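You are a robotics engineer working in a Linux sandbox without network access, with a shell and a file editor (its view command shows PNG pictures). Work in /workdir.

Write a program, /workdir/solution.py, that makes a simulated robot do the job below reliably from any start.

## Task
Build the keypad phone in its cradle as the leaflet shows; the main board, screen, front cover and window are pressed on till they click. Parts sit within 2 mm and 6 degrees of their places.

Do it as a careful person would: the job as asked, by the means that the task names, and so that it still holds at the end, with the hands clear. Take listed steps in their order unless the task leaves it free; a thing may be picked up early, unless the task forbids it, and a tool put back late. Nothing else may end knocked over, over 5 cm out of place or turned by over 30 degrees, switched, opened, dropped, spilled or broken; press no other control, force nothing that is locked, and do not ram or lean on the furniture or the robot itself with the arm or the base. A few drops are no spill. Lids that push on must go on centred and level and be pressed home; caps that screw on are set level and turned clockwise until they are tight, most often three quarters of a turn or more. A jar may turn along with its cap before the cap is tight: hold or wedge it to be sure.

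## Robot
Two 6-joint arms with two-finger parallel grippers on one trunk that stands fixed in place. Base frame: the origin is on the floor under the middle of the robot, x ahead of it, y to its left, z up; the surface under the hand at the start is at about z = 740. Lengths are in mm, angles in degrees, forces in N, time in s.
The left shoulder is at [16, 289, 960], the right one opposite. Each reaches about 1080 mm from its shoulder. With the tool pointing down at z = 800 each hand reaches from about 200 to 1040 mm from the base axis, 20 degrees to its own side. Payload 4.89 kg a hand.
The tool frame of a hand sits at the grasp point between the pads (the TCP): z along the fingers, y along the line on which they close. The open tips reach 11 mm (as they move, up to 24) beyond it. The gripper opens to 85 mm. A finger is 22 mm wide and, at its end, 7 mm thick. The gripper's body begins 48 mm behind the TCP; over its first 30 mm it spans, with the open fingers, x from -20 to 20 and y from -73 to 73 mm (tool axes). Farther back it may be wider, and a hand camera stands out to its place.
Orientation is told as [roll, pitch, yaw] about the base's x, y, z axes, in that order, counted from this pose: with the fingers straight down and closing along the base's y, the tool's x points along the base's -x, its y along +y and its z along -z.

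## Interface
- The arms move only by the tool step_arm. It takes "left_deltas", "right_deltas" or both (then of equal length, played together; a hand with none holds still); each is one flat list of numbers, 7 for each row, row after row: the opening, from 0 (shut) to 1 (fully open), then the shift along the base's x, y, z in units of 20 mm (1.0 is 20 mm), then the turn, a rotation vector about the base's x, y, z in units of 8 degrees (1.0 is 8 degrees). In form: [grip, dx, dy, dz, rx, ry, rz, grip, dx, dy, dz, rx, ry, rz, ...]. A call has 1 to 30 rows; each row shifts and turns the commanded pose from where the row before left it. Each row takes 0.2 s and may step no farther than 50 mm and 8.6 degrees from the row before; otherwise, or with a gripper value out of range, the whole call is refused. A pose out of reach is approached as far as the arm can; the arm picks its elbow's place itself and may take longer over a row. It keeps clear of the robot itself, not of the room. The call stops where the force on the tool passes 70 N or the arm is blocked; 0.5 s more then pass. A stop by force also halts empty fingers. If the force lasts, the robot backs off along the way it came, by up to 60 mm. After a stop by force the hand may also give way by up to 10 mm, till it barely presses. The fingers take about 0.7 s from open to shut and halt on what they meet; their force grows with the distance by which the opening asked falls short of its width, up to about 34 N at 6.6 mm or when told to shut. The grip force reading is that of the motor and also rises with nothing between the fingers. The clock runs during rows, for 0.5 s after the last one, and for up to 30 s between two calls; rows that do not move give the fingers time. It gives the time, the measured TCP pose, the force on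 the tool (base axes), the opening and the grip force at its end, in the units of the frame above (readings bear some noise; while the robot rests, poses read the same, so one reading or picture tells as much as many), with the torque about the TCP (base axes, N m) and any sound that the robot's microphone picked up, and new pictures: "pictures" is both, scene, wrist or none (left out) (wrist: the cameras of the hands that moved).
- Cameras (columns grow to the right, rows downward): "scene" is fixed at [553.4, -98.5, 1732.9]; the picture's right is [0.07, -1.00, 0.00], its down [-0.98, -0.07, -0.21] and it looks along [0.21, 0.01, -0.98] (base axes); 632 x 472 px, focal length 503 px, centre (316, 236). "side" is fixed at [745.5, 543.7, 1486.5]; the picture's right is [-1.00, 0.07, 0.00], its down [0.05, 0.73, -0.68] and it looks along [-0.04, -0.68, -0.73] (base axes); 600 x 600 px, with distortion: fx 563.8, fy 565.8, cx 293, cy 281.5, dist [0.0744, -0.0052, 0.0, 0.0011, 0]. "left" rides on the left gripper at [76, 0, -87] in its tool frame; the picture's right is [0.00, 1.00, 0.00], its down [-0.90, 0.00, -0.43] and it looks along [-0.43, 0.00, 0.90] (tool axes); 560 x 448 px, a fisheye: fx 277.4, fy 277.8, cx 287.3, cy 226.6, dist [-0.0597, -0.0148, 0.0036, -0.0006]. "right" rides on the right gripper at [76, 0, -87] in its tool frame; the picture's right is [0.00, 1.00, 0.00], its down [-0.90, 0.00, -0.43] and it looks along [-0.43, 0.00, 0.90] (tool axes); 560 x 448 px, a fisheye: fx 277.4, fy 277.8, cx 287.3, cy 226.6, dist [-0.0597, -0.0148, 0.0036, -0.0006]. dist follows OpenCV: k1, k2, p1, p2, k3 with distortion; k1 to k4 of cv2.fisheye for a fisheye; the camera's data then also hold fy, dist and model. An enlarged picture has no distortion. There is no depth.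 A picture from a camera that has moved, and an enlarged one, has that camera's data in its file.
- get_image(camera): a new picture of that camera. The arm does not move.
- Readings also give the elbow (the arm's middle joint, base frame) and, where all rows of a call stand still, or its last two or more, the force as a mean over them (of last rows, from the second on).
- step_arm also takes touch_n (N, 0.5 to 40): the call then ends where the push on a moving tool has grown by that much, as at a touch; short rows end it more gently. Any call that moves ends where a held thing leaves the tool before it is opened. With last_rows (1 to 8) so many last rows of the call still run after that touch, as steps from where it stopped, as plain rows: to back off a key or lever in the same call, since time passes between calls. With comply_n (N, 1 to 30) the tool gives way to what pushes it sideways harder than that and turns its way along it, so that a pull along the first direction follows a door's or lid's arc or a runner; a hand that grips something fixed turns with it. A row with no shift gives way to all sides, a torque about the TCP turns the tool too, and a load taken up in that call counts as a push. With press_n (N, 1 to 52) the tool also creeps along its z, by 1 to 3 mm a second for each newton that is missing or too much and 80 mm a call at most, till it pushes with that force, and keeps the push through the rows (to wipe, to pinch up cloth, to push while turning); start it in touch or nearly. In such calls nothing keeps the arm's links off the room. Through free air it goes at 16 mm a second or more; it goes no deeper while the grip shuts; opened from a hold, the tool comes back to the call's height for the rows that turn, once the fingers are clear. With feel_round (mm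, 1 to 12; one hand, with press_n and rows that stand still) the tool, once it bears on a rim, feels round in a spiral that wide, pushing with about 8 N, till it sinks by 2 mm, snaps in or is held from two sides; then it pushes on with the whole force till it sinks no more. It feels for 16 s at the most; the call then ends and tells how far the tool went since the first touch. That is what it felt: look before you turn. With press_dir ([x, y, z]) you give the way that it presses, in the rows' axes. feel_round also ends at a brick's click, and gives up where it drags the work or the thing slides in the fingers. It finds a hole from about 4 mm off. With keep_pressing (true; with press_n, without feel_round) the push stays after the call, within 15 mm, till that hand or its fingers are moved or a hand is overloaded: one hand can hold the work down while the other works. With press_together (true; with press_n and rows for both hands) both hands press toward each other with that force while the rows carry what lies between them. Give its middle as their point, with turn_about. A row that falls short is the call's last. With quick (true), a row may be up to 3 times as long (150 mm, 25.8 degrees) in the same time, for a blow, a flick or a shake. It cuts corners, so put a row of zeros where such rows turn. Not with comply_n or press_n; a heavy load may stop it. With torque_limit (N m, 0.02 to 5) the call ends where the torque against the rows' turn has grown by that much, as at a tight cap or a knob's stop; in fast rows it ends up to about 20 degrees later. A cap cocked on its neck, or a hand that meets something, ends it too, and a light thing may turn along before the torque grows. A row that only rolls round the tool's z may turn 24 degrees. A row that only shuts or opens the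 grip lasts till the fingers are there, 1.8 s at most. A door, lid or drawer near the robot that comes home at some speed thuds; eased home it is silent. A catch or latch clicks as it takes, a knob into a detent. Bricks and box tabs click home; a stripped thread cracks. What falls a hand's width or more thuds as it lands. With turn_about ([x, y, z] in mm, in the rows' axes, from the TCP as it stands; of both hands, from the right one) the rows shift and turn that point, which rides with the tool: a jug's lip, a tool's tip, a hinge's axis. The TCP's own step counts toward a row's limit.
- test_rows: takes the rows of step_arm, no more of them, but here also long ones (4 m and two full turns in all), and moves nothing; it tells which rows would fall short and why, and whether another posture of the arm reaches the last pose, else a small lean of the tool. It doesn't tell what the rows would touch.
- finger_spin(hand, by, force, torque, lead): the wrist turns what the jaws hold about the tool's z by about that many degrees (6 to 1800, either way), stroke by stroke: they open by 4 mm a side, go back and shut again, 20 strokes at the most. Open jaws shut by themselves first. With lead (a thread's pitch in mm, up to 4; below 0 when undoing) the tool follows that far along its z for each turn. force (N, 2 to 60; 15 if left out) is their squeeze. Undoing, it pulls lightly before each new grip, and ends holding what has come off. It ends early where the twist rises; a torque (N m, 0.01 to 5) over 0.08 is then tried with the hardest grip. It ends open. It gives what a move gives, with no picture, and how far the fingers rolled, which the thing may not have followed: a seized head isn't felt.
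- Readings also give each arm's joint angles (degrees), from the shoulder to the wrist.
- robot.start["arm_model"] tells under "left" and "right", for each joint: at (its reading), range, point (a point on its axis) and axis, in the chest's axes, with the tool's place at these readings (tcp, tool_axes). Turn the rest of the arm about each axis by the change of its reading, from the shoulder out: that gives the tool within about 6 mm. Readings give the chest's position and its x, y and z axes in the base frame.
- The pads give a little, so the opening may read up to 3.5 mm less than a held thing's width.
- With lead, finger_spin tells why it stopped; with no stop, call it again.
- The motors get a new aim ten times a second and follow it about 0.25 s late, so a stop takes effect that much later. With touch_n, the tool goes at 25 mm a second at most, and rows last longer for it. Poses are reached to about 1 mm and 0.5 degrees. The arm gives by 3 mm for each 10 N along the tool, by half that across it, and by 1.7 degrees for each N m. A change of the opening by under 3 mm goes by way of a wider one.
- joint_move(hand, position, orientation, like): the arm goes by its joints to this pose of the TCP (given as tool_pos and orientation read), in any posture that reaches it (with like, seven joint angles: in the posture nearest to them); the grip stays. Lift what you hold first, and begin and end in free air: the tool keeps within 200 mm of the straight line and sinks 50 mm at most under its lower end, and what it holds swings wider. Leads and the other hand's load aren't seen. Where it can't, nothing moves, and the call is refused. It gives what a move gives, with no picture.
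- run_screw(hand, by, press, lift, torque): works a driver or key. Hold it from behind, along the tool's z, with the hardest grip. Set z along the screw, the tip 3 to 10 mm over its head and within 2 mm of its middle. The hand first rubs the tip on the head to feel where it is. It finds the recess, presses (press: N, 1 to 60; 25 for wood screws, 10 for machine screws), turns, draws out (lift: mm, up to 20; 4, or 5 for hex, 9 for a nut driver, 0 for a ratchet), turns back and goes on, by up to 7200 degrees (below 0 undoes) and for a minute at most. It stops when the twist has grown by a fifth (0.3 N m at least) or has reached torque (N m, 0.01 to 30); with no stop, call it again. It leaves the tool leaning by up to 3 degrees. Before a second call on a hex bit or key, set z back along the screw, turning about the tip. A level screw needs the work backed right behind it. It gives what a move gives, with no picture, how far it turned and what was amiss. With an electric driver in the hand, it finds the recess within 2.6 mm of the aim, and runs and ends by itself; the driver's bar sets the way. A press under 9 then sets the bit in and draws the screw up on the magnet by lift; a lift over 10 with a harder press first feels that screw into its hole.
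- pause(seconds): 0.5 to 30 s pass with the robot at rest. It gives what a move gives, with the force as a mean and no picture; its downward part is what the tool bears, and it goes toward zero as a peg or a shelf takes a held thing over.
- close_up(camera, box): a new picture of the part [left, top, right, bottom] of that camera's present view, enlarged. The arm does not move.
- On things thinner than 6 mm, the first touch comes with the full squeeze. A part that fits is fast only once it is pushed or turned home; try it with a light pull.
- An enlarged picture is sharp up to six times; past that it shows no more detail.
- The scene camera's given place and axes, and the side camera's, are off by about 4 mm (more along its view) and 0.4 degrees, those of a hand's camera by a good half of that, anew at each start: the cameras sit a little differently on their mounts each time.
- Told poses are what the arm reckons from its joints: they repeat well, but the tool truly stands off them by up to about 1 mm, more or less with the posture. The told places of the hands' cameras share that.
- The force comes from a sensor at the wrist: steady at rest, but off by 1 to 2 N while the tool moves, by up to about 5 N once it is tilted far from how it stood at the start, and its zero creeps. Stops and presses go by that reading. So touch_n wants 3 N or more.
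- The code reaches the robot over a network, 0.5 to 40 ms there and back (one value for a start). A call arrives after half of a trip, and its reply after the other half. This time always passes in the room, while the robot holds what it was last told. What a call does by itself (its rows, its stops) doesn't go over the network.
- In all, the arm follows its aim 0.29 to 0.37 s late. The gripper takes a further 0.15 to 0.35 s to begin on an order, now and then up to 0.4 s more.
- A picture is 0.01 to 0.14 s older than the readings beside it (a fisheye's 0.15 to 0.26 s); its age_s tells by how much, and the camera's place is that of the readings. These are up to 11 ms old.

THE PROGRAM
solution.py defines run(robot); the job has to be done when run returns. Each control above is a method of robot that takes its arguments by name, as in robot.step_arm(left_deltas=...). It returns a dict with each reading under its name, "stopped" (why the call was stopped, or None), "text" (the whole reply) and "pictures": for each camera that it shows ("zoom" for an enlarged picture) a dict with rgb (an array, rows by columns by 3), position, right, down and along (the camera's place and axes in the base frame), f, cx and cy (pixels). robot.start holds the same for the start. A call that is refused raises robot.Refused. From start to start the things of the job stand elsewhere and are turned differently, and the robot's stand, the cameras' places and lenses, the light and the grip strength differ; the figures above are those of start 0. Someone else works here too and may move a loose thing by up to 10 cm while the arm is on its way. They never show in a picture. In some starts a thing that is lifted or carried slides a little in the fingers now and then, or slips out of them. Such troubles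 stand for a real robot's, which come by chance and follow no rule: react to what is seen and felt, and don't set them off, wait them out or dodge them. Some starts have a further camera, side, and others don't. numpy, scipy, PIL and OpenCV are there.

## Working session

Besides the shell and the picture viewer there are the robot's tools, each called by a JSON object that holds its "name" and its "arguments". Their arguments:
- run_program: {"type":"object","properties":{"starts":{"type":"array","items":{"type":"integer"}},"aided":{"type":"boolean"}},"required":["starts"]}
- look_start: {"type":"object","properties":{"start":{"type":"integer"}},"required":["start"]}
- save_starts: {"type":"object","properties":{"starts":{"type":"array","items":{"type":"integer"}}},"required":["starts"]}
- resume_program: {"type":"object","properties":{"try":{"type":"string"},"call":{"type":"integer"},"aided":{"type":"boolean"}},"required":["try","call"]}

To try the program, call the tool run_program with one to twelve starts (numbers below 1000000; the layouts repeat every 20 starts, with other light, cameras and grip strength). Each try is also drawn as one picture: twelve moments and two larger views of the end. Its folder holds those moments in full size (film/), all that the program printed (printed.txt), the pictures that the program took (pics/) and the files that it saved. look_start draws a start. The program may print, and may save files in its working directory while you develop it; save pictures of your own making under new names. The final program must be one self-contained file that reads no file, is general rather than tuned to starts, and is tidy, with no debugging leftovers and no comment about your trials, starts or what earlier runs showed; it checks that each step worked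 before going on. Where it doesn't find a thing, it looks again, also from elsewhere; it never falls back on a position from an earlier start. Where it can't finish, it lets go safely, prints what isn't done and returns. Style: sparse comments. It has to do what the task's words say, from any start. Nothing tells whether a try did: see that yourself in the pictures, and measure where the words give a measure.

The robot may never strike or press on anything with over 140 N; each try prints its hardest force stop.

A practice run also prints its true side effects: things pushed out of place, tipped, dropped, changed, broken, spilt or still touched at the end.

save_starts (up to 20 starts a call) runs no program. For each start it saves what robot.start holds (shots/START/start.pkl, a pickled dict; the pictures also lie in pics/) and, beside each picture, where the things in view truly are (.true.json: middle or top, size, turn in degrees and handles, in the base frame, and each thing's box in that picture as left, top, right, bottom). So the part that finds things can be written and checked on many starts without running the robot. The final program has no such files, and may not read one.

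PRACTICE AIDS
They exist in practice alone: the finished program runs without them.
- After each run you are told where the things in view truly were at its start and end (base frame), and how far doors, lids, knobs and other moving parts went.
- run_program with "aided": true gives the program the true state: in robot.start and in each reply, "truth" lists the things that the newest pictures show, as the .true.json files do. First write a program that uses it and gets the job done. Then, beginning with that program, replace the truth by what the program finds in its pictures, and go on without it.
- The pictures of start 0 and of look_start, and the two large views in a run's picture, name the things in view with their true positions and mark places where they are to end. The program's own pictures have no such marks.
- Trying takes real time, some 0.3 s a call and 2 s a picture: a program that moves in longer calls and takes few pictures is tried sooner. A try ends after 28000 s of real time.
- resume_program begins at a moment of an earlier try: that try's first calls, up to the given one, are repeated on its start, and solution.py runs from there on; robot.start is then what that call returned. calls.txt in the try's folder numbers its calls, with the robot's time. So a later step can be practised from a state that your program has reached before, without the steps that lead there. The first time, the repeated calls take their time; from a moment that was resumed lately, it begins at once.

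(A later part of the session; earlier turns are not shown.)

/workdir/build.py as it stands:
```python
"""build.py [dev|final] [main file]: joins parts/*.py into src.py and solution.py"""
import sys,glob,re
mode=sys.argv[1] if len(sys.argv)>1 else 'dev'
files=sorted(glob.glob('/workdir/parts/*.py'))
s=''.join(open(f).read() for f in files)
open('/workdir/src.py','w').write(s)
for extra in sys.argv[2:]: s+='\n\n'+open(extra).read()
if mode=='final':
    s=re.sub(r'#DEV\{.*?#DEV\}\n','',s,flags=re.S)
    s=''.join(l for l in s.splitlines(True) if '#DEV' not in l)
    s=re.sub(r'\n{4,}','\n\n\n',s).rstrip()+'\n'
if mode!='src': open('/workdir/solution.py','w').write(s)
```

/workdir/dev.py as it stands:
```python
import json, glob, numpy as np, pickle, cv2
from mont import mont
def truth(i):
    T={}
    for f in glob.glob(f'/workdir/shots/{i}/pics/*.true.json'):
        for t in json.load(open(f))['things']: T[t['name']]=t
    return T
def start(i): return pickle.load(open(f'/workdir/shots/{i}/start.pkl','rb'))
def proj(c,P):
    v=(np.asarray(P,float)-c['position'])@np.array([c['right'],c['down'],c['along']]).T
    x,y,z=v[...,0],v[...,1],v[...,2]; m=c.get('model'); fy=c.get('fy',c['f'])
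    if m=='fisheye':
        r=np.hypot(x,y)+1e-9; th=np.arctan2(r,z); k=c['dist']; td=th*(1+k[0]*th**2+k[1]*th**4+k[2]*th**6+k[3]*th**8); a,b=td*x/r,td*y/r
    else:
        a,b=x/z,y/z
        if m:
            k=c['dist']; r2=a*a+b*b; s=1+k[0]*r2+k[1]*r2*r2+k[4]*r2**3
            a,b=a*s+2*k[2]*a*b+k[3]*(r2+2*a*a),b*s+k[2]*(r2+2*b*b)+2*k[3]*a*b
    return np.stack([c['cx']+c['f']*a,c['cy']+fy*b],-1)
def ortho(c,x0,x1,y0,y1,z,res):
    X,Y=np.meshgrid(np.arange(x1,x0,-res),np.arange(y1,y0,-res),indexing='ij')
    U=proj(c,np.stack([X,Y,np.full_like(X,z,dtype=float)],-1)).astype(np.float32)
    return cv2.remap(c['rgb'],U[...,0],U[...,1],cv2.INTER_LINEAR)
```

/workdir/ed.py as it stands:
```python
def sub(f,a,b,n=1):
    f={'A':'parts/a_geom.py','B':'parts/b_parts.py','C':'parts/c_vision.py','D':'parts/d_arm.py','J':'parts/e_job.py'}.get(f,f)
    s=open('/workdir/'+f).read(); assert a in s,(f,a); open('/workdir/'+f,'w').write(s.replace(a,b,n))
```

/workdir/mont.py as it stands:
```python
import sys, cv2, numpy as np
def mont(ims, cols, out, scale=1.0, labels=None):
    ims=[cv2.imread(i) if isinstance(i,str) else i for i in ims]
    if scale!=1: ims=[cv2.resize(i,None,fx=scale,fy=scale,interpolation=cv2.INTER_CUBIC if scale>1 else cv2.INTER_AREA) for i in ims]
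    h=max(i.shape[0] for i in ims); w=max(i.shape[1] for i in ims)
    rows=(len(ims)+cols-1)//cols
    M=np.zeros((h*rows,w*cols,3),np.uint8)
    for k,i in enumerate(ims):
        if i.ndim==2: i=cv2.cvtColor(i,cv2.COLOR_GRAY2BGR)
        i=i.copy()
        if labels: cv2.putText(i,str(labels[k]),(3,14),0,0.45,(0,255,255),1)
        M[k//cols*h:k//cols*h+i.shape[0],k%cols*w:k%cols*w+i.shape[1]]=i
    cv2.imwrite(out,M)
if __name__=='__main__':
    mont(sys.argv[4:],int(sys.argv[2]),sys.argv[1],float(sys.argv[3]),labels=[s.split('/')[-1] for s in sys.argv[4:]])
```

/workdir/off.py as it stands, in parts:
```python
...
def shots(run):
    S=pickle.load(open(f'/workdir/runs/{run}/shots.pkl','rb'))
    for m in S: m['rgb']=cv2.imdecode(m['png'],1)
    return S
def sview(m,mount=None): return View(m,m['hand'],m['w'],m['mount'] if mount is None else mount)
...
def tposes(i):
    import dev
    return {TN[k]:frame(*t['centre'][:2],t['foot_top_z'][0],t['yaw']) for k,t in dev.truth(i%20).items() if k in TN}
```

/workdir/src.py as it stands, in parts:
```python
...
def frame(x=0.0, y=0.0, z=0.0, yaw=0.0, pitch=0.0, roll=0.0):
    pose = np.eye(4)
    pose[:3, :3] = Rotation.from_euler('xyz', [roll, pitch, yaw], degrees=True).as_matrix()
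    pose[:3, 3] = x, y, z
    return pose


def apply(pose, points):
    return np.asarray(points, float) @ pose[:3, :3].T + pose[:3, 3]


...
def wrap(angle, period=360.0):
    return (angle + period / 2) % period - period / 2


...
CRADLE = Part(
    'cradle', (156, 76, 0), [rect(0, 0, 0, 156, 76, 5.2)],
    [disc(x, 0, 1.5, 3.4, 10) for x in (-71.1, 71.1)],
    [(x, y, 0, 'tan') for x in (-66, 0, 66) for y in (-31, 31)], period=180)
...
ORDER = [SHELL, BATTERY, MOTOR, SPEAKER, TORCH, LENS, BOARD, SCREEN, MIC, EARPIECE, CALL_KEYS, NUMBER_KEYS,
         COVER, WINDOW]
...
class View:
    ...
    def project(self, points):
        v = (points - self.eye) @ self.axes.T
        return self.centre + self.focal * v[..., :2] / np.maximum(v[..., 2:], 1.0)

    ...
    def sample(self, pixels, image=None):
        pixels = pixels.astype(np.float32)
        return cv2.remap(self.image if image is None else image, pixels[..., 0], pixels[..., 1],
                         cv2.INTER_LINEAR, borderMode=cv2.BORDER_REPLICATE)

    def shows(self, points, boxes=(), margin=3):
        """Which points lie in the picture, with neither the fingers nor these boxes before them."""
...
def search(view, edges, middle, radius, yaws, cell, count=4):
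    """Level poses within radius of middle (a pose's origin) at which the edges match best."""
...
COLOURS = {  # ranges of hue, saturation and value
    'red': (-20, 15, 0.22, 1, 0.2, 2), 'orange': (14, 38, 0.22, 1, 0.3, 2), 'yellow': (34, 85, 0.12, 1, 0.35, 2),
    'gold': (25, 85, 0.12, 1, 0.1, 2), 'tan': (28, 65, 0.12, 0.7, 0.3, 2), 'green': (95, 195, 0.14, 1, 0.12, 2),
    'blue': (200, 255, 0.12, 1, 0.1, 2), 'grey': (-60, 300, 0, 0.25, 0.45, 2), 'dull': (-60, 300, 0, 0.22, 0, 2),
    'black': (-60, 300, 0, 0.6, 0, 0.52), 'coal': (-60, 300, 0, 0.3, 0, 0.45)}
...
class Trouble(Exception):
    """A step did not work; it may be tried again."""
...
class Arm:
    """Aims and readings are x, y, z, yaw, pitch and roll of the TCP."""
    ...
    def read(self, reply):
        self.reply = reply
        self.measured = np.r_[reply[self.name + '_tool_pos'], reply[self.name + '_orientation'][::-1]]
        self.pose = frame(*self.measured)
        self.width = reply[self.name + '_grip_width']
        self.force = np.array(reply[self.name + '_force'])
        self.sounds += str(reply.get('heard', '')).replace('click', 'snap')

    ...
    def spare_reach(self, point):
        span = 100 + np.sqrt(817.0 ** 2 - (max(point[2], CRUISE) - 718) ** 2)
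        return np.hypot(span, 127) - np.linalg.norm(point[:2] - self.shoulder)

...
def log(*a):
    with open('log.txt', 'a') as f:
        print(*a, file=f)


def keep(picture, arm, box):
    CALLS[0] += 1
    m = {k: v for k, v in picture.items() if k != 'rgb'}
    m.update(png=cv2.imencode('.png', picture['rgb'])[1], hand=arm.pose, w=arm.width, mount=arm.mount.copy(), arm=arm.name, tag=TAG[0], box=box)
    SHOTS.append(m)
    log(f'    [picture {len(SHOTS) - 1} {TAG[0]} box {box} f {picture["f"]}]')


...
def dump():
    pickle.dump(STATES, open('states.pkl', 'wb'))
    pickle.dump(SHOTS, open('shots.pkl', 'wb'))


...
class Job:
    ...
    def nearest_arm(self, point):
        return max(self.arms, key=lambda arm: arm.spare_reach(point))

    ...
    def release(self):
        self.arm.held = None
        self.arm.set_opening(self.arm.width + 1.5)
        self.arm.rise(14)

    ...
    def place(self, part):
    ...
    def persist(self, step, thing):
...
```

View /workdir/v/a.png

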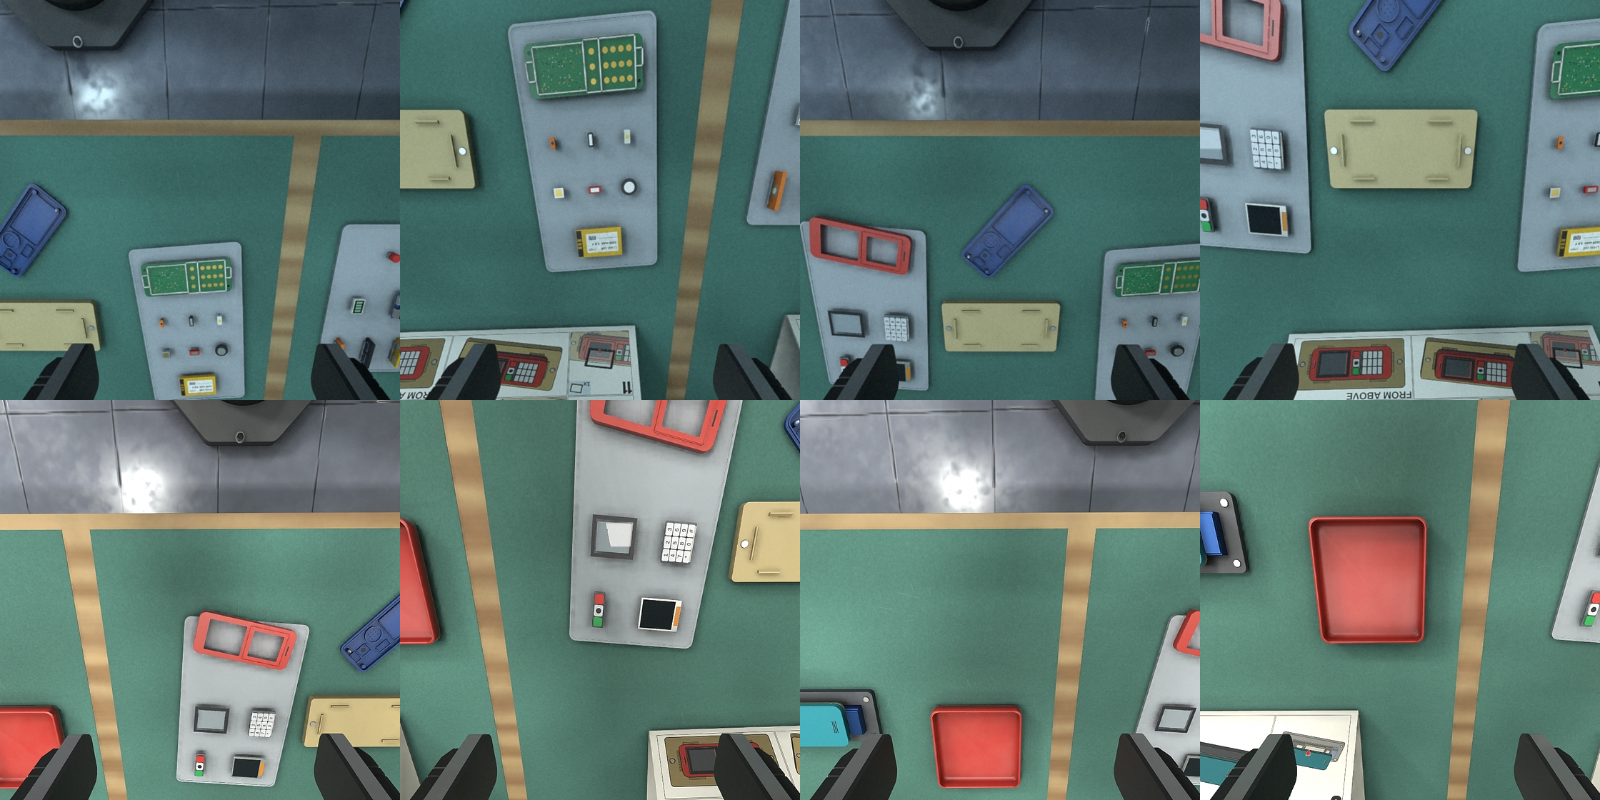

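```bash
cd /workdir && cat off.py | head -30; ls shots | wc -l; python3 - <<'EOF'
import glob,cv2,numpy as np
fs=sorted(f for f in glob.glob('/workdir/runs/058_start70/pics/*.png') if 'zoom' in f)
def at(f,u,v):
    im=cv2.resize(cv2.imread(f),(400,400))[...,::-1].astype(np.float32); p=im[v-4:v+5,u-4:u+5].mean((0,1)); return p.round(), cv2.cvtColor(p[None,None]/255,cv2.COLOR_RGB2HSV)[0,0].round(2)
print('left cradle',at(fs[3],200,150),'mat',at(fs[3],200,250),'tray',at(fs[3],360,240))
print('right cradle',at(fs[5],380,140),'mat',at(fs[5],250,320),'tray',at(fs[5],250,190))
EOF
```

```text
import importlib,pickle,sys,time
import numpy as np,cv2
import src
from src import *
from mont import mont
np.set_printoptions(suppress=True,linewidth=200,precision=2)
def hand_of(m): return frame(*m['tp'],m['to'][2],m['to'][1],m['to'][0])
def view_of(m,mount=np.zeros(6)): return View(m,hand_of(m),m['w'],mount)
def draw(view,items,scale=1.,boxes=()):
    im=cv2.resize(np.clip(view.image,0,255).astype(np.uint8)[:,:,::-1],None,fx=scale,fy=scale,interpolation=cv2.INTER_CUBIC)
    for edges,pose in items:
        e,P,N=facing_edges(view,edges,pose); ok=view.shows(P,boxes)
        for u in view.project(P[ok]): cv2.circle(im,tuple(int(v) for v in np.round(((u+.5)*scale-.5)*16)),14,(255,0,255),-1,cv2.LINE_AA,4)
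    return im
def six(T):
    e=Rotation.from_matrix(T[:3,:3]).as_euler('xyz',degrees=True); return np.r_[T[:3,3],e[::-1]]
def shots(run):
    S=pickle.load(open(f'/workdir/runs/{run}/shots.pkl','rb'))
    for m in S: m['rgb']=cv2.imdecode(m['png'],1)
    return S
def sview(m,mount=None): return View(m,m['hand'],m['w'],m['mount'] if mount is None else mount)
TN={'back shell':SHELL,'slim battery':BATTERY,'round loudspeaker':SPEAKER,'vibration motor':MOTOR,'square camera':LENS,'torch lamp':TORCH,'earpiece':EARPIECE,'microphone':MIC,'number keypad':NUMBER_KEYS,'call keypad':CALL_KEYS,'main board':BOARD,'small screen':SCREEN,'front cover':COVER,'screen window':WINDOW}
def tposes(i):
    import dev
    return {TN[k]:frame(*t['centre'][:2],t['foot_top_z'][0],t['yaw']) for k,t in dev.truth(i%20).items() if k in TN}
20
left cradle (array([162., 168., 135.], dtype=float32), array([71.72,  0.2 ,  0.66], dtype=float32)) mat (array([ 58., 101.,  96.], dtype=float32), array([173.56,   0.43,   0.4 ], dtype=float32)) tray (array([86., 86., 59.], dtype=float32), array([58.86,  0.32,  0.34], dtype=float32))
right cradle (array([216., 198., 144.], dtype=float32), array([44.53,  0.33,  0.85], dtype=float32)) mat (array([ 74., 111.,  98.], dtype=float32), array([158.42,   0.33,   0.44], dtype=float32)) tray (array([157., 163., 163.], dtype=float32), array([1.8138e+02, 4.0000e-02, 6.4000e-01], dtype=float32))
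```

{"name": "save_starts", "arguments": {"starts": [1000,1001,1002,1003,1004,1005,1006,1007,1008,1009,1010,1011,1012,1013,1014,1015,1016,1017,1018,1019]}}

```text
shots/1000: start.pkl, pics/000_scene.true.json, pics/000_right.true.json, pics/000_left.true.json, pics/000_side.true.json
shots/1001: start.pkl, pics/000_scene.true.json, pics/000_right.true.json, pics/000_left.true.json, pics/000_side.true.json
shots/1002: start.pkl, pics/000_scene.true.json, pics/000_right.true.json, pics/000_left.true.json, pics/000_side.true.json
shots/1003: start.pkl, pics/000_scene.true.json, pics/000_right.true.json, pics/000_left.true.json, pics/000_side.true.json
shots/1004: start.pkl, pics/000_scene.true.json, pics/000_right.true.json, pics/000_left.true.json, pics/000_side.true.json
shots/1005: start.pkl, pics/000_scene.true.json, pics/000_right.true.json, pics/000_left.true.json, pics/000_side.true.json
shots/1006: start.pkl, pics/000_scene.true.json, pics/000_right.true.json, pics/000_left.true.json, pics/000_side.true.json
shots/1007: start.pkl, pics/000_scene.true.json, pics/000_right.true.json, pics/000_left.true.json, pics/000_side.true.json
shots/1008: start.pkl, pics/000_scene.true.json, pics/000_right.true.json, pics/000_left.true.json, pics/000_side.true.json
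shots/1009: start.pkl, pics/000_scene.true.json, pics/000_right.true.json, pics/000_left.true.json, pics/000_side.true.json
shots/1010: start.pkl, pics/000_scene.true.json, pics/000_right.true.json, pics/000_left.true.json, pics/000_side.true.json
shots/1011: start.pkl, pics/000_scene.true.json, pics/000_right.true.json, pics/000_left.true.json, pics/000_side.true.json
shots/1012: start.pkl, pics/000_scene.true.json, pics/000_right.true.json, pics/000_left.true.json, pics/000_side.true.json
shots/1013: start.pkl, pics/000_scene.true.json, pics/000_right.true.json, pics/000_left.true.json, pics/000_side.true.json
shots/1014: start.pkl, pics/000_scene.true.json, pics/000_right.true.json, pics/000_left.true.json, pics/000_side.true.json
shots/1015: start.pkl, pics/000_scene.true.json, pics/000_right.true.json, pics/000_left.true.json, pics/000_side.true.json
shots/1016: start.pkl, pics/000_scene.true.json, pics/000_right.true.json, pics/000_left.true.json, pics/000_side.true.json
shots/1017: start.pkl, pics/000_scene.true.json, pics/000_right.true.json, pics/000_left.true.json, pics/000_side.true.json
shots/1018: start.pkl, pics/000_scene.true.json, pics/000_right.true.json, pics/000_left.true.json, pics/000_side.true.json
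shots/1019: start.pkl, pics/000_scene.true.json, pics/000_right.true.json, pics/000_left.true.json, pics/000_side.true.json
```

```bash
cd /workdir && python3 build.py src && cat > t40.py <<'EOF'
from off import *
import glob,os
def mat(rgb):
    px=cv2.resize(rgb,None,fx=.25,fy=.25,interpolation=cv2.INTER_AREA).reshape(1,-1,3).astype(np.float32)
    h,s,v=cv2.cvtColor(px/255,cv2.COLOR_RGB2HSV)[0].T
    g=(h>110)&(h<190)&(s>0.2)&(v>0.12)
    return np.median(px[0][g],0),g.mean()
def hsv(p): return cv2.cvtColor(np.float32(p)[None,None]/255,cv2.COLOR_RGB2HSV)[0,0]
if __name__=='__main__':
    seen={}
    for d in sorted(glob.glob('runs/0*_start*'))+sorted(glob.glob('shots/*')):
        n=int(d.split('start')[-1].split('/')[-1])
        if os.path.exists(d+'/pics/000_left.png') and n not in seen: seen[n]=d
    rows=[]
    for n,d in sorted(seen.items()):
        for a in ('left','right'):
            m,f=mat(cv2.imread(f'{d}/pics/000_{a}.png')[...,::-1]); rows.append((n,a=='right',f,*m,m[0]/m[1],m[2]/m[1],*hsv(m)))
    R=np.array(rows); print(len(R)); print('frac R G B r/g b/g h s v')
    for q in (0,1,5,50,95,99,100): print(q,np.percentile(R[:,2:],q,axis=0))
    print(R[R[:,0]==70]); print(R[np.argsort(R[:,6]/R[:,7])][[0,1,2,3,-4,-3,-2,-1]]); print(R[np.argsort(R[:,4])][[0,1,2,3,-4,-3,-2,-1]])
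    pickle.dump(R,open('mats.pkl','wb'))
EOF
python3 t40.py
```

```text
204
frac R G B r/g b/g h s v
0 [  0.17  62.    95.    84.     0.59   0.82 141.18   0.26   0.37]
1 [  0.19  64.03  97.03  88.     0.63   0.86 149.17   0.27   0.38]
5 [  0.24  69.   103.    93.15   0.64   0.87 153.88   0.29   0.4 ]
50 [  0.31  80.   119.   107.     0.67   0.9  162.44   0.33   0.47]
95 [  0.38  95.85 140.7  125.85   0.71   0.94 170.2    0.36   0.55]
99 [  0.41 101.   144.97 133.94   0.73   0.96 173.57   0.37   0.57]
100 [  0.43 107.   158.   140.     0.74   0.98 175.81   0.41   0.62]
[[ 70.     0.     0.32  81.   137.   131.     0.59   0.96 173.57   0.41   0.54]
 [ 70.     1.     0.32 107.   158.   140.     0.68   0.89 158.82   0.32   0.62]]
[[ 70.     0.     0.32  81.   137.   131.     0.59   0.96 173.57   0.41   0.54]
 [  3.     1.     0.34  76.   119.   115.     0.64   0.97 174.42   0.36   0.47]
 [ 33.     1.     0.26  81.   127.   122.     0.64   0.96 173.48   0.36   0.5 ]
 [ 55.     1.     0.31  84.   132.   126.     0.64   0.95 172.5    0.36   0.52]
 [ 71.     1.     0.26 101.   139.   120.     0.73   0.86 150.     0.27   0.55]
 [ 23.     1.     0.25  93.   128.   110.     0.73   0.86 149.14   0.27   0.5 ]
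 [ 35.     0.     0.36 106.   144.   125.     0.74   0.87 150.     0.26   0.56]
 [ 49.     0.     0.26  91.   125.   103.     0.73   0.82 141.18   0.27   0.49]]
[[1006.      0.      0.41   62.     95.     84.      0.65    0.88  160.      0.35    0.37]
 [  36.      0.      0.32   64.     96.     85.      0.67    0.89  159.37    0.33    0.38]
 [1018.      1.      0.34   63.     97.     88.      0.65    0.91  164.12    0.35    0.38]
 [  25.      0.      0.34   66.     98.     88.      0.67    0.9   161.25    0.33    0.38]
 [  35.      0.      0.36  106.    144.    125.      0.74    0.87  150.      0.26    0.56]
 [1019.      0.      0.22   94.    145.    135.      0.65    0.93  168.24    0.35    0.57]
 [  71.      0.      0.29  101.    150.    134.      0.67    0.89  160.41    0.33    0.59]
 [  70.      1.      0.32  107.    158.    140.      0.68    0.89  158.82    0.32    0.62]]
```

```bash
cd /workdir && cat > t41.py <<'EOF'
from t40 import *
import re,collections
from multiprocessing import Pool
P={p.name:p for p in ORDER+[CRADLE]}
def one(d):
    out=[]
    try: S=pickle.load(open(d+'/shots.pkl','rb')); L=open(d+'/log.txt').read().split('\n')
    except Exception: return out
    if not os.path.exists(d+'/pics/000_left.png'): return out
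    G={}
    for a in ('left','right'):
        m=mat(cv2.imread(f'{d}/pics/000_{a}.png')[...,::-1])[0]; G[a]=np.array([.67,1,.9])*m[1]/m
    pic=None; done=set()
    for l in L:
        m=re.search(r'\[picture (\d+)',l)
        if m: pic=int(m[1])
        m=re.match(r'  locate ([a-z ]+) ([\d.]+) \[([^\]]*)\] moved \[[^\]]*\] *$',l)
        if m and float(m[2])>.6 and (m[1],S[pic]['arm']) not in done:
            s=S[pic]; done.add((m[1],s['arm'])); s['rgb']=cv2.imdecode(s['png'],1); v=sview(s); part=P[m[1]]
            pose=frame(*map(float,m[3].split())); pts=apply(pose,[c[:3] for c in part.colours]); px=v.sample(v.project(pts)[None])[0]
            for c,p,ok in zip(part.colours,px,v.shows(pts)):
                if ok: out.append((m[1],c[3],d,hsv(p),hsv(p*G[s['arm']])))
    return out
if __name__=='__main__':
    seen={}
    for d in sorted(glob.glob('runs/0[2-5]*_start*')):
        if os.path.exists(d+'/shots.pkl') and os.path.getsize(d+'/shots.pkl')>2e7: seen[int(d.split('start')[-1])]=d
    print(len(seen))
    with Pool(4) as p: R=sum(p.map(one,list(seen.values())),[])
    pickle.dump(R,open('cols.pkl','wb'))
    D=collections.defaultdict(list)
    for n,c,d,a,b in R: D[n,c].append(np.r_[a,b])
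    for (n,c),A in D.items():
        A=np.array(A); A[:,[0,3]]=wrap(A[:,[0,3]]-120)+120; lo,hi=np.percentile(A,[2,98],axis=0); r=np.array(COLOURS[c])
        ok=[((A[:,k:k+3]>=r[::2])&(A[:,k:k+3]<=r[1::2])).all(1).mean() for k in (0,3)]
        print(f'{n[:13]:13s} {c:6s} h {lo[0]:4.0f}..{hi[0]:3.0f} > {lo[3]:4.0f}..{hi[3]:3.0f} [{r[0]:.0f},{r[1]:.0f}] s {lo[1]:.2f}..{hi[1]:.2f} > {lo[4]:.2f}..{hi[4]:.2f} [{r[2]},{r[3]}] v {lo[5]:.2f}..{hi[5]:.2f} [{r[4]},{r[5]}] ok {ok[0]:.3f} {ok[1]:.3f}')
EOF
nproc; time python3 t41.py
```

```text
2
69
cradle        tan    h   38.. 54 >   42.. 47 [28,65] s 0.24..0.40 > 0.29..0.35 [0.12,0.7] v 0.46..0.76 [0.3,2.0] ok 1.000 1.000
back shell    blue   h  218..229 >  218..226 [200,255] s 0.28..0.63 > 0.28..0.63 [0.12,1.0] v 0.27..0.60 [0.1,2.0] ok 1.000 1.000
battery       yellow h   40.. 47 >   43.. 45 [34,85] s 0.72..0.81 > 0.72..0.80 [0.12,1.0] v 0.53..0.84 [0.35,2.0] ok 1.000 1.000
battery       black  h  -41..291 >  -40..288 [-60,300] s 0.01..0.14 > 0.00..0.04 [0.0,0.6] v 0.15..0.29 [0.0,0.52] ok 1.000 1.000
battery       gold   h   38.. 46 >   40.. 45 [25,85] s 0.54..0.66 > 0.52..0.63 [0.12,1.0] v 0.42..0.99 [0.1,2.0] ok 1.000 1.000
vibration mot red    h    3..  5 >    3..  5 [-20,15] s 0.67..0.74 > 0.68..0.73 [0.22,1.0] v 0.39..0.65 [0.2,2.0] ok 1.000 1.000
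vibration mot dull   h   25..174 >   37..138 [-60,300] s 0.02..0.15 > 0.04..0.10 [0.0,0.22] v 0.21..0.74 [0.0,2.0] ok 1.000 1.000
loudspeaker   black  h  -19..271 >  -47..289 [-60,300] s 0.01..0.17 > 0.00..0.15 [0.0,0.6] v 0.06..0.27 [0.0,0.52] ok 1.000 1.000
loudspeaker   dull   h   18..172 >   29..136 [-60,300] s 0.02..0.16 > 0.04..0.11 [0.0,0.22] v 0.19..0.86 [0.0,2.0] ok 1.000 1.000
torch lamp    yellow h   48.. 55 >   50.. 56 [34,85] s 0.67..0.79 > 0.68..0.80 [0.12,1.0] v 0.63..0.94 [0.35,2.0] ok 1.000 1.000
torch lamp    grey   h   30..175 >   38..114 [-60,300] s 0.02..0.13 > 0.04..0.08 [0.0,0.25] v 0.62..0.98 [0.45,2.0] ok 1.000 1.000
camera        gold   h   37.. 54 >   40.. 51 [25,85] s 0.58..0.72 > 0.61..0.71 [0.12,1.0] v 0.15..0.71 [0.1,2.0] ok 1.000 1.000
main board    green  h  117..148 >  132..143 [95,195] s 0.21..0.56 > 0.22..0.55 [0.14,1.0] v 0.27..0.53 [0.12,2.0] ok 1.000 1.000
main board    yellow h   38.. 57 >   40.. 53 [34,85] s 0.43..0.65 > 0.43..0.63 [0.12,1.0] v 0.47..1.03 [0.35,2.0] ok 1.000 1.000
screen        orange h   25.. 32 >   27.. 32 [14,38] s 0.48..0.82 > 0.50..0.81 [0.22,1.0] v 0.43..0.77 [0.3,2.0] ok 1.000 1.000
microphone    orange h   23.. 26 >   23.. 25 [14,38] s 0.71..0.78 > 0.72..0.78 [0.22,1.0] v 0.47..0.89 [0.3,2.0] ok 1.000 1.000
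microphone    black  h  -53..284 >  -45..287 [-60,300] s 0.01..0.15 > 0.00..0.04 [0.0,0.6] v 0.10..0.28 [0.0,0.52] ok 1.000 1.000
earpiece      black  h   19..290 >  -11..265 [-60,300] s 0.01..0.18 > 0.00..0.14 [0.0,0.6] v 0.08..0.25 [0.0,0.52] ok 1.000 1.000
earpiece      dull   h   24..174 >   33..122 [-60,300] s 0.02..0.15 > 0.04..0.08 [0.0,0.22] v 0.18..0.69 [0.0,2.0] ok 1.000 1.000
call keypad   green  h  133..141 >  135..139 [95,195] s 0.57..0.77 > 0.58..0.76 [0.14,1.0] v 0.36..0.64 [0.12,2.0] ok 1.000 1.000
call keypad   red    h    1..  4 >    3..  4 [-20,15] s 0.65..0.77 > 0.65..0.76 [0.22,1.0] v 0.47..0.73 [0.2,2.0] ok 1.000 1.000
call keypad   black  h  -18..279 >  -40..275 [-60,300] s 0.01..0.13 > 0.00..0.05 [0.0,0.6] v 0.11..0.25 [0.0,0.52] ok 1.000 1.000
number keypad grey   h  -16..239 >   75..210 [-60,300] s 0.01..0.11 > 0.00..0.04 [0.0,0.25] v 0.52..0.86 [0.45,2.0] ok 1.000 1.000
front cover   red    h    1..  6 >    3..  5 [-20,15] s 0.42..0.70 > 0.43..0.69 [0.22,1.0] v 0.45..0.85 [0.2,2.0] ok 1.000 1.000
window        black  h  -19..268 >  -37..274 [-60,300] s 0.01..0.13 > 0.00..0.05 [0.0,0.6] v 0.14..0.24 [0.0,0.52] ok 1.000 1.000
real	0m15.682s
user	0m22.657s
sys	0m5.497s
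```

```bash
cd /workdir && cat runs/0{48,52,57}_start*/log.txt | grep '^  TAP' | python3 -c "
import sys,collections,numpy as np
D=collections.defaultdict(list)
for l in sys.stdin:
    w=l.split(); D[' '.join(w[1:-2])].append(float(w[-2]))
for k,v in D.items(): print(k,len(v),np.sort(v)[:3],np.median(v),np.sort(v)[-3:])
"; python3 - <<'EOF'
import pickle,numpy as np
R=pickle.load(open('/workdir/cols.pkl','rb'))
for key in (('number keypad','grey'),('torch lamp','grey'),('cradle','tan'),('camera','gold'),('main board','yellow')):
    print(key,np.sort([b[2] for n,c,d,a,b in R if (n,c)==key])[:5].round(2))
EOF
grep -n "View(" parts/*.py *.py | grep -v '^src\|^solution' | cut -c1-160 | head
```

```text
back shell 26 [-0. -0. -0.] 0.20500000000000002 [0.4 0.5 0.5]
battery 26 [0.2 0.2 0.2] 0.4 [0.6 0.7 0.8]
vibration motor 25 [-0.06  0.24  0.34] 0.44 [0.64 0.64 0.64]
loudspeaker 26 [0.3 0.4 0.4] 0.595 [0.7 0.7 0.9]
torch lamp 25 [0.2 0.2 0.3] 0.5 [0.7 0.7 0.8]
camera 26 [0. 0. 0.] 0.3 [0.5 0.6 0.6]
main board 42 [-0.11 -0.1  -0.1 ] 0.4 [1.7  1.71 2.1 ]
screen 26 [0.1 0.1 0.2] 0.4 [0.7 0.7 0.8]
microphone 25 [-0.   0.   0.1] 0.3 [0.5 0.6 1.8]
earpiece 25 [0.45 0.45 0.45] 0.65 [0.75 0.85 0.85]
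call keypad 25 [0.24 0.34 0.34] 0.54 [0.64 0.73 0.73]
number keypad 34 [0.25 0.35 0.35] 0.55 [2.05 2.05 2.15]
front cover 26 [0.8  0.8  0.89] 1.1 [1.7 1.8 1.9]
window 26 [0.1 0.1 0.2] 0.35 [0.6 0.6 0.8]
('number keypad', 'grey') [0.48 0.51 0.51 0.52 0.52]
('torch lamp', 'grey') [0.55 0.57 0.61 0.62 0.62]
('cradle', 'tan') [0.39 0.4  0.41 0.42 0.43]
('camera', 'gold') [0.13 0.14 0.15 0.15 0.15]
('main board', 'yellow') [0.39 0.46 0.48 0.48 0.52]
parts/d_arm.py:158:        return View(picture, self.pose, self.width, self.mount)
off.py:8:def view_of(m,mount=np.zeros(6)): return View(m,hand_of(m),m['w'],mount)
off.py:21:def sview(m,mount=None): return View(m,m['hand'],m['w'],m['mount'] if mount is None else mount)
redo.py:10:if part.small: job.before = View(m, m['hand'], m['w'], m['mount'])
t8.py:14:            arm=types.SimpleNamespace(pose=s['hand'],held=held,width=s['w'],name='l',reply={'l_grasp_force':0},look=lambda p:src.View(s,s['hand'],s['w'
x_tmp.py:27:        if part.small: job.before = View(m, m['hand'], m['w'], m['mount'])
```

```bash
cd /workdir && python3 - <<'EOF'
from ed import sub
sub('C', """COLOURS = {  # ranges of hue, saturation and value
    'red': (-20, 15, 0.22, 1, 0.2, 2), 'orange': (14, 38, 0.22, 1, 0.3, 2), 'yellow': (34, 85, 0.12, 1, 0.35, 2),
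    'gold': (25, 85, 0.12, 1, 0.1, 2), 'tan': (28, 65, 0.12, 0.7, 0.3, 2), 'green': (95, 195, 0.14, 1, 0.12, 2),
    'blue': (200, 255, 0.12, 1, 0.1, 2), 'grey': (-60, 300, 0, 0.25, 0.45, 2), 'dull': (-60, 300, 0, 0.22, 0, 2),
    'black': (-60, 300, 0, 0.6, 0, 0.52), 'coal': (-60, 300, 0, 0.3, 0, 0.45)}

""", """COLOURS = {  # ranges of hue, saturation and value
    'red': (-20, 15, 0.22, 1, 0.2, 2), 'orange': (14, 38, 0.22, 1, 0.27, 2), 'yellow': (34, 85, 0.12, 1, 0.28, 2),
    'gold': (25, 85, 0.12, 1, 0.08, 2), 'tan': (28, 65, 0.12, 0.7, 0.27, 2), 'green': (95, 195, 0.14, 1, 0.12, 2),
    'blue': (200, 255, 0.12, 1, 0.1, 2), 'grey': (-60, 300, 0, 0.25, 0.38, 2), 'dull': (-60, 300, 0, 0.22, 0, 2),
    'black': (-60, 300, 0, 0.6, 0, 0.52), 'coal': (-60, 300, 0, 0.3, 0, 0.45)}
MAT = np.array([0.67, 1.0, 0.9])  # red, green and blue of the mat in white light


def white_balance(rgb):
    \"\"\"The gains that undo a camera's colour cast, from a picture in which the mat shows.\"\"\"
    pixels = cv2.blur(rgb.astype(np.float32), (5, 5))[::4, ::4] / 255
    hue, saturation, value = cv2.split(cv2.cvtColor(pixels, cv2.COLOR_RGB2HSV))
    on_mat = (hue > 110) & (hue < 190) & (saturation > 0.2) & (value > 0.12)
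    seen = np.median(pixels[on_mat], axis=0) if on_mat.mean() > 0.02 else MAT
    return MAT * seen[1] / seen

""")
sub('D', """        self.mount = np.zeros(6)
""", """        self.balance = white_balance(self.lens['rgb'])
        self.mount = np.zeros(6)
""")
sub('D', """        keep(picture, self, box)  #DEV
""", """        picture['rgb'] = picture['rgb'] * self.balance
        keep(picture, self, box)  #DEV
""")
sub('D', """cv2.imencode('.png', picture['rgb'])[1]""", """cv2.imencode('.png', np.clip(picture['rgb'] + .5, 0, 255).astype(np.uint8))[1]""")
sub('J', """        \"\"\"What lies far from the cradle belongs to other jobs.\"\"\"
        return np.linalg.norm((place - self.places.get(CRADLE, place))[:2, 3]) < 500
""", """        \"\"\"What lies out of reach or far from the cradle belongs to other jobs.\"\"\"
        near = np.linalg.norm((place - self.places.get(CRADLE, place))[:2, 3]) < 500
        return near and self.nearest_arm(place[:3, 3]).spare_reach(place[:3, 3]) > -40
""")
sub('J', """        if not arm.gripping:
            raise Trouble(f'the {part.name} slipped')
        self.release()
""", """        self.release()
""")
sub('J', """            return excess < 1.3 + slack
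""", """            return abs(excess) < 1.3 + slack
""")
sub('J', """    except (Trouble, robot.Refused) as trouble:
        print(f'Stopped: {trouble}.')
""", """    except Exception as trouble:
        log(__import__('traceback').format_exc())  #DEV
        print(f'Stopped: {trouble}.')
""")
sub('J', """                self.persist(self.calibrate, arm)
""", """                self.persist(self.calibrate, arm)
        if self.arm.cradle is None:
            raise Trouble('the cradle is out of reach')
""")
EOF
python3 build.py src; python3 - <<'EOF'
import sys; sys.path.insert(0,'/workdir')
from off import *
import dev, glob
print(white_balance(cv2.imread('runs/058_start70/pics/000_left.png')[...,::-1]))
a=Arm.__new__(Arm); worst=[]
for i in range(20):
    T=tposes(i)
    for p,t in T.items():
        s=[]
        for sh in ((16,289),(16,-289)):
            a.shoulder=np.array(sh,float); s.append(a.spare_reach(t[:3,3]))
        worst.append((round(max(s)),i,p.name))
print(sorted(worst)[:5])
for d in ('shots/1000','shots/1003','shots/1007','shots/1011'):
    s=pickle.load(open(d+'/start.pkl','rb')); print(s['chest position'],s['arm_model']['left']['point'][0],s['left_tool_pos'],s['right_tool_pos'],s['pictures']['left']['rgb'].dtype,type(s['pictures']['left']))
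EOF
```

```text
[1.14 1.   0.94]
[(4, 12, 'screen'), (6, 17, 'back shell'), (8, 12, 'call keypad'), (18, 1, 'screen'), (21, 1, 'call keypad')]
[0.1, -0.1, 960.1] [60.0, 420.0, 0.0] [523.7, 200.7, 1073.6] [611.7, -329.9, 1031.7] uint8 <class 'dict'>
[0.0, 0.1, 959.9] [60.0, 420.0, 0.0] [649.5, 223.8, 1059.3] [640.4, -322.1, 1022.5] uint8 <class 'dict'>
[-0.2, -0.1, 960.1] [60.0, 420.0, 0.0] [656.4, 217.8, 1028.1] [568.8, -391.4, 1054.6] uint8 <class 'dict'>
[0.0, -0.0, 960.1] [60.0, 420.0, 0.0] [540.4, 288.6, 1011.4] [549.0, -113.7, 1082.4] uint8 <class 'dict'>
```

{"name": "save_starts", "arguments": {"starts": [2000,2001,2002,2003,2004,2005,2006,2007,2008,2009,2010,2011,2012,2013,2014,2015,2016,2017,2018,2019]}}

```text
shots/2000: start.pkl, pics/000_scene.true.json, pics/000_right.true.json, pics/000_left.true.json, pics/000_side.true.json
shots/2001: start.pkl, pics/000_scene.true.json, pics/000_right.true.json, pics/000_left.true.json, pics/000_side.true.json
shots/2002: start.pkl, pics/000_scene.true.json, pics/000_right.true.json, pics/000_left.true.json, pics/000_side.true.json
shots/2003: start.pkl, pics/000_scene.true.json, pics/000_right.true.json, pics/000_left.true.json, pics/000_side.true.json
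shots/2004: start.pkl, pics/000_scene.true.json, pics/000_right.true.json, pics/000_left.true.json, pics/000_side.true.json
shots/2005: start.pkl, pics/000_scene.true.json, pics/000_right.true.json, pics/000_left.true.json, pics/000_side.true.json
shots/2006: start.pkl, pics/000_scene.true.json, pics/000_right.true.json, pics/000_left.true.json, pics/000_side.true.json
shots/2007: start.pkl, pics/000_scene.true.json, pics/000_right.true.json, pics/000_left.true.json, pics/000_side.true.json
shots/2008: start.pkl, pics/000_scene.true.json, pics/000_right.true.json, pics/000_left.true.json, pics/000_side.true.json
shots/2009: start.pkl, pics/000_scene.true.json, pics/000_right.true.json, pics/000_left.true.json, pics/000_side.true.json
shots/2010: start.pkl, pics/000_scene.true.json, pics/000_right.true.json, pics/000_left.true.json, pics/000_side.true.json
shots/2011: start.pkl, pics/000_scene.true.json, pics/000_right.true.json, pics/000_left.true.json, pics/000_side.true.json
shots/2012: start.pkl, pics/000_scene.true.json, pics/000_right.true.json, pics/000_left.true.json, pics/000_side.true.json
shots/2013: start.pkl, pics/000_scene.true.json, pics/000_right.true.json, pics/000_left.true.json, pics/000_side.true.json
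shots/2014: start.pkl, pics/000_scene.true.json, pics/000_right.true.json, pics/000_left.true.json, pics/000_side.true.json
shots/2015: start.pkl, pics/000_scene.true.json, pics/000_right.true.json, pics/000_left.true.json, pics/000_side.true.json
shots/2016: start.pkl, pics/000_scene.true.json, pics/000_right.true.json, pics/000_left.true.json, pics/000_side.true.json
shots/2017: start.pkl, pics/000_scene.true.json, pics/000_right.true.json, pics/000_left.true.json, pics/000_side.true.json
shots/2018: start.pkl, pics/000_scene.true.json, pics/000_right.true.json, pics/000_left.true.json, pics/000_side.true.json
shots/2019: start.pkl, pics/000_scene.true.json, pics/000_right.true.json, pics/000_left.true.json, pics/000_side.true.json
```

```bash
cd /workdir; cat > t42.py <<'EOF'
from t40 import *
a=Arm.__new__(Arm); worst=[]
for i in range(20):
    for p,t in tposes(i).items():
        s=[]
        for sh in ((60,420),(60,-420)):
            a.shoulder=np.array(sh,float); s.append(a.spare_reach(t[:3,3]))
        worst.append((round(max(s)),i,p.name))
print(sorted(worst)[:4])
seen={}
for d in sorted(glob.glob('runs/0*_start*'))+sorted(glob.glob('shots/*')):
    n=int(d.split('start')[-1].split('/')[-1])
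    if os.path.exists(d+'/pics/000_left.png') and n not in seen: seen[n]=d
rows=[]
for n,d in sorted(seen.items()):
    for a in ('left','right'):
        rgb=cv2.imread(f'{d}/pics/000_{a}.png')[...,::-1]; m,f=mat(rgb); g=rgb.astype(np.float32).mean(2)
        noise=np.median(np.abs(cv2.Laplacian(g,-1)))
        gr=lambda im: np.hypot(cv2.Sobel(im,-1,1,0),cv2.Sobel(im,-1,0,1))
        sharp=np.percentile(gr(g),99.7)/np.percentile(gr(cv2.GaussianBlur(g,(0,0),1.5)),99.7)
        rows.append((n,a=='right',noise,sharp,m[1],m[0]/m[2],m[0]*m[2]/m[1]**2,(g>250).mean()))
R=np.array(rows)
for k,name in enumerate(('noise','sharp','G','r/b','rb/gg','glare'),2):
    o=R[np.argsort(R[:,k])]; f=lambda rs:' '.join(f'{int(r[0])}{"lr"[int(r[1])]}:{r[k]:.2f}' for r in rs)
    print(name,f(o[:6]),'| med %.2f |'%np.median(R[:,k]),f(o[-6:]))
EOF
python3 t42.py
```

```text
[(11, 12, 'screen'), (15, 17, 'back shell'), (18, 12, 'back shell'), (25, 12, 'call keypad')]
noise 1018r:1.67 61r:1.67 64l:1.67 1006l:1.67 1006r:1.67 1007l:2.00 | med 3.00 | 1001l:5.33 4l:5.33 43l:5.33 2011r:5.67 30l:5.67 11r:5.67
sharp 19r:1.45 80r:1.45 67l:1.46 2015r:1.47 79l:1.47 51l:1.47 | med 1.79 | 2018r:2.16 54r:2.16 22l:2.16 40r:2.17 2011r:2.17 4l:2.20
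G 1006l:95.00 36l:96.00 1018r:97.00 2011r:97.00 25l:98.00 45r:100.00 | med 118.00 | 1009l:143.00 76l:143.00 35l:144.00 1019l:145.00 71l:150.00 70r:158.00
r/b 70l:0.62 2017r:0.64 2006r:0.66 2017l:0.66 3r:0.66 33r:0.66 | med 0.74 | 40l:0.84 71r:0.84 23r:0.85 35l:0.85 49l:0.88 2016l:0.90
rb/gg 70l:0.57 1005r:0.57 2l:0.57 38r:0.58 16l:0.58 69l:0.58 | med 0.60 | 1016l:0.63 39l:0.63 42l:0.63 63r:0.63 1002l:0.64 35l:0.64
glare 0r:0.00 1l:0.00 3l:0.00 6r:0.00 6l:0.00 14r:0.00 | med 0.00 | 1009l:0.02 65l:0.03 41l:0.03 71l:0.03 70r:0.03 75r:0.04
```

```bash
cd /workdir && python3 build.py dev && python3 -c "import solution" && rm -rf parts_059 && cp -r parts parts_059 && echo ok
```

```text
ok
```

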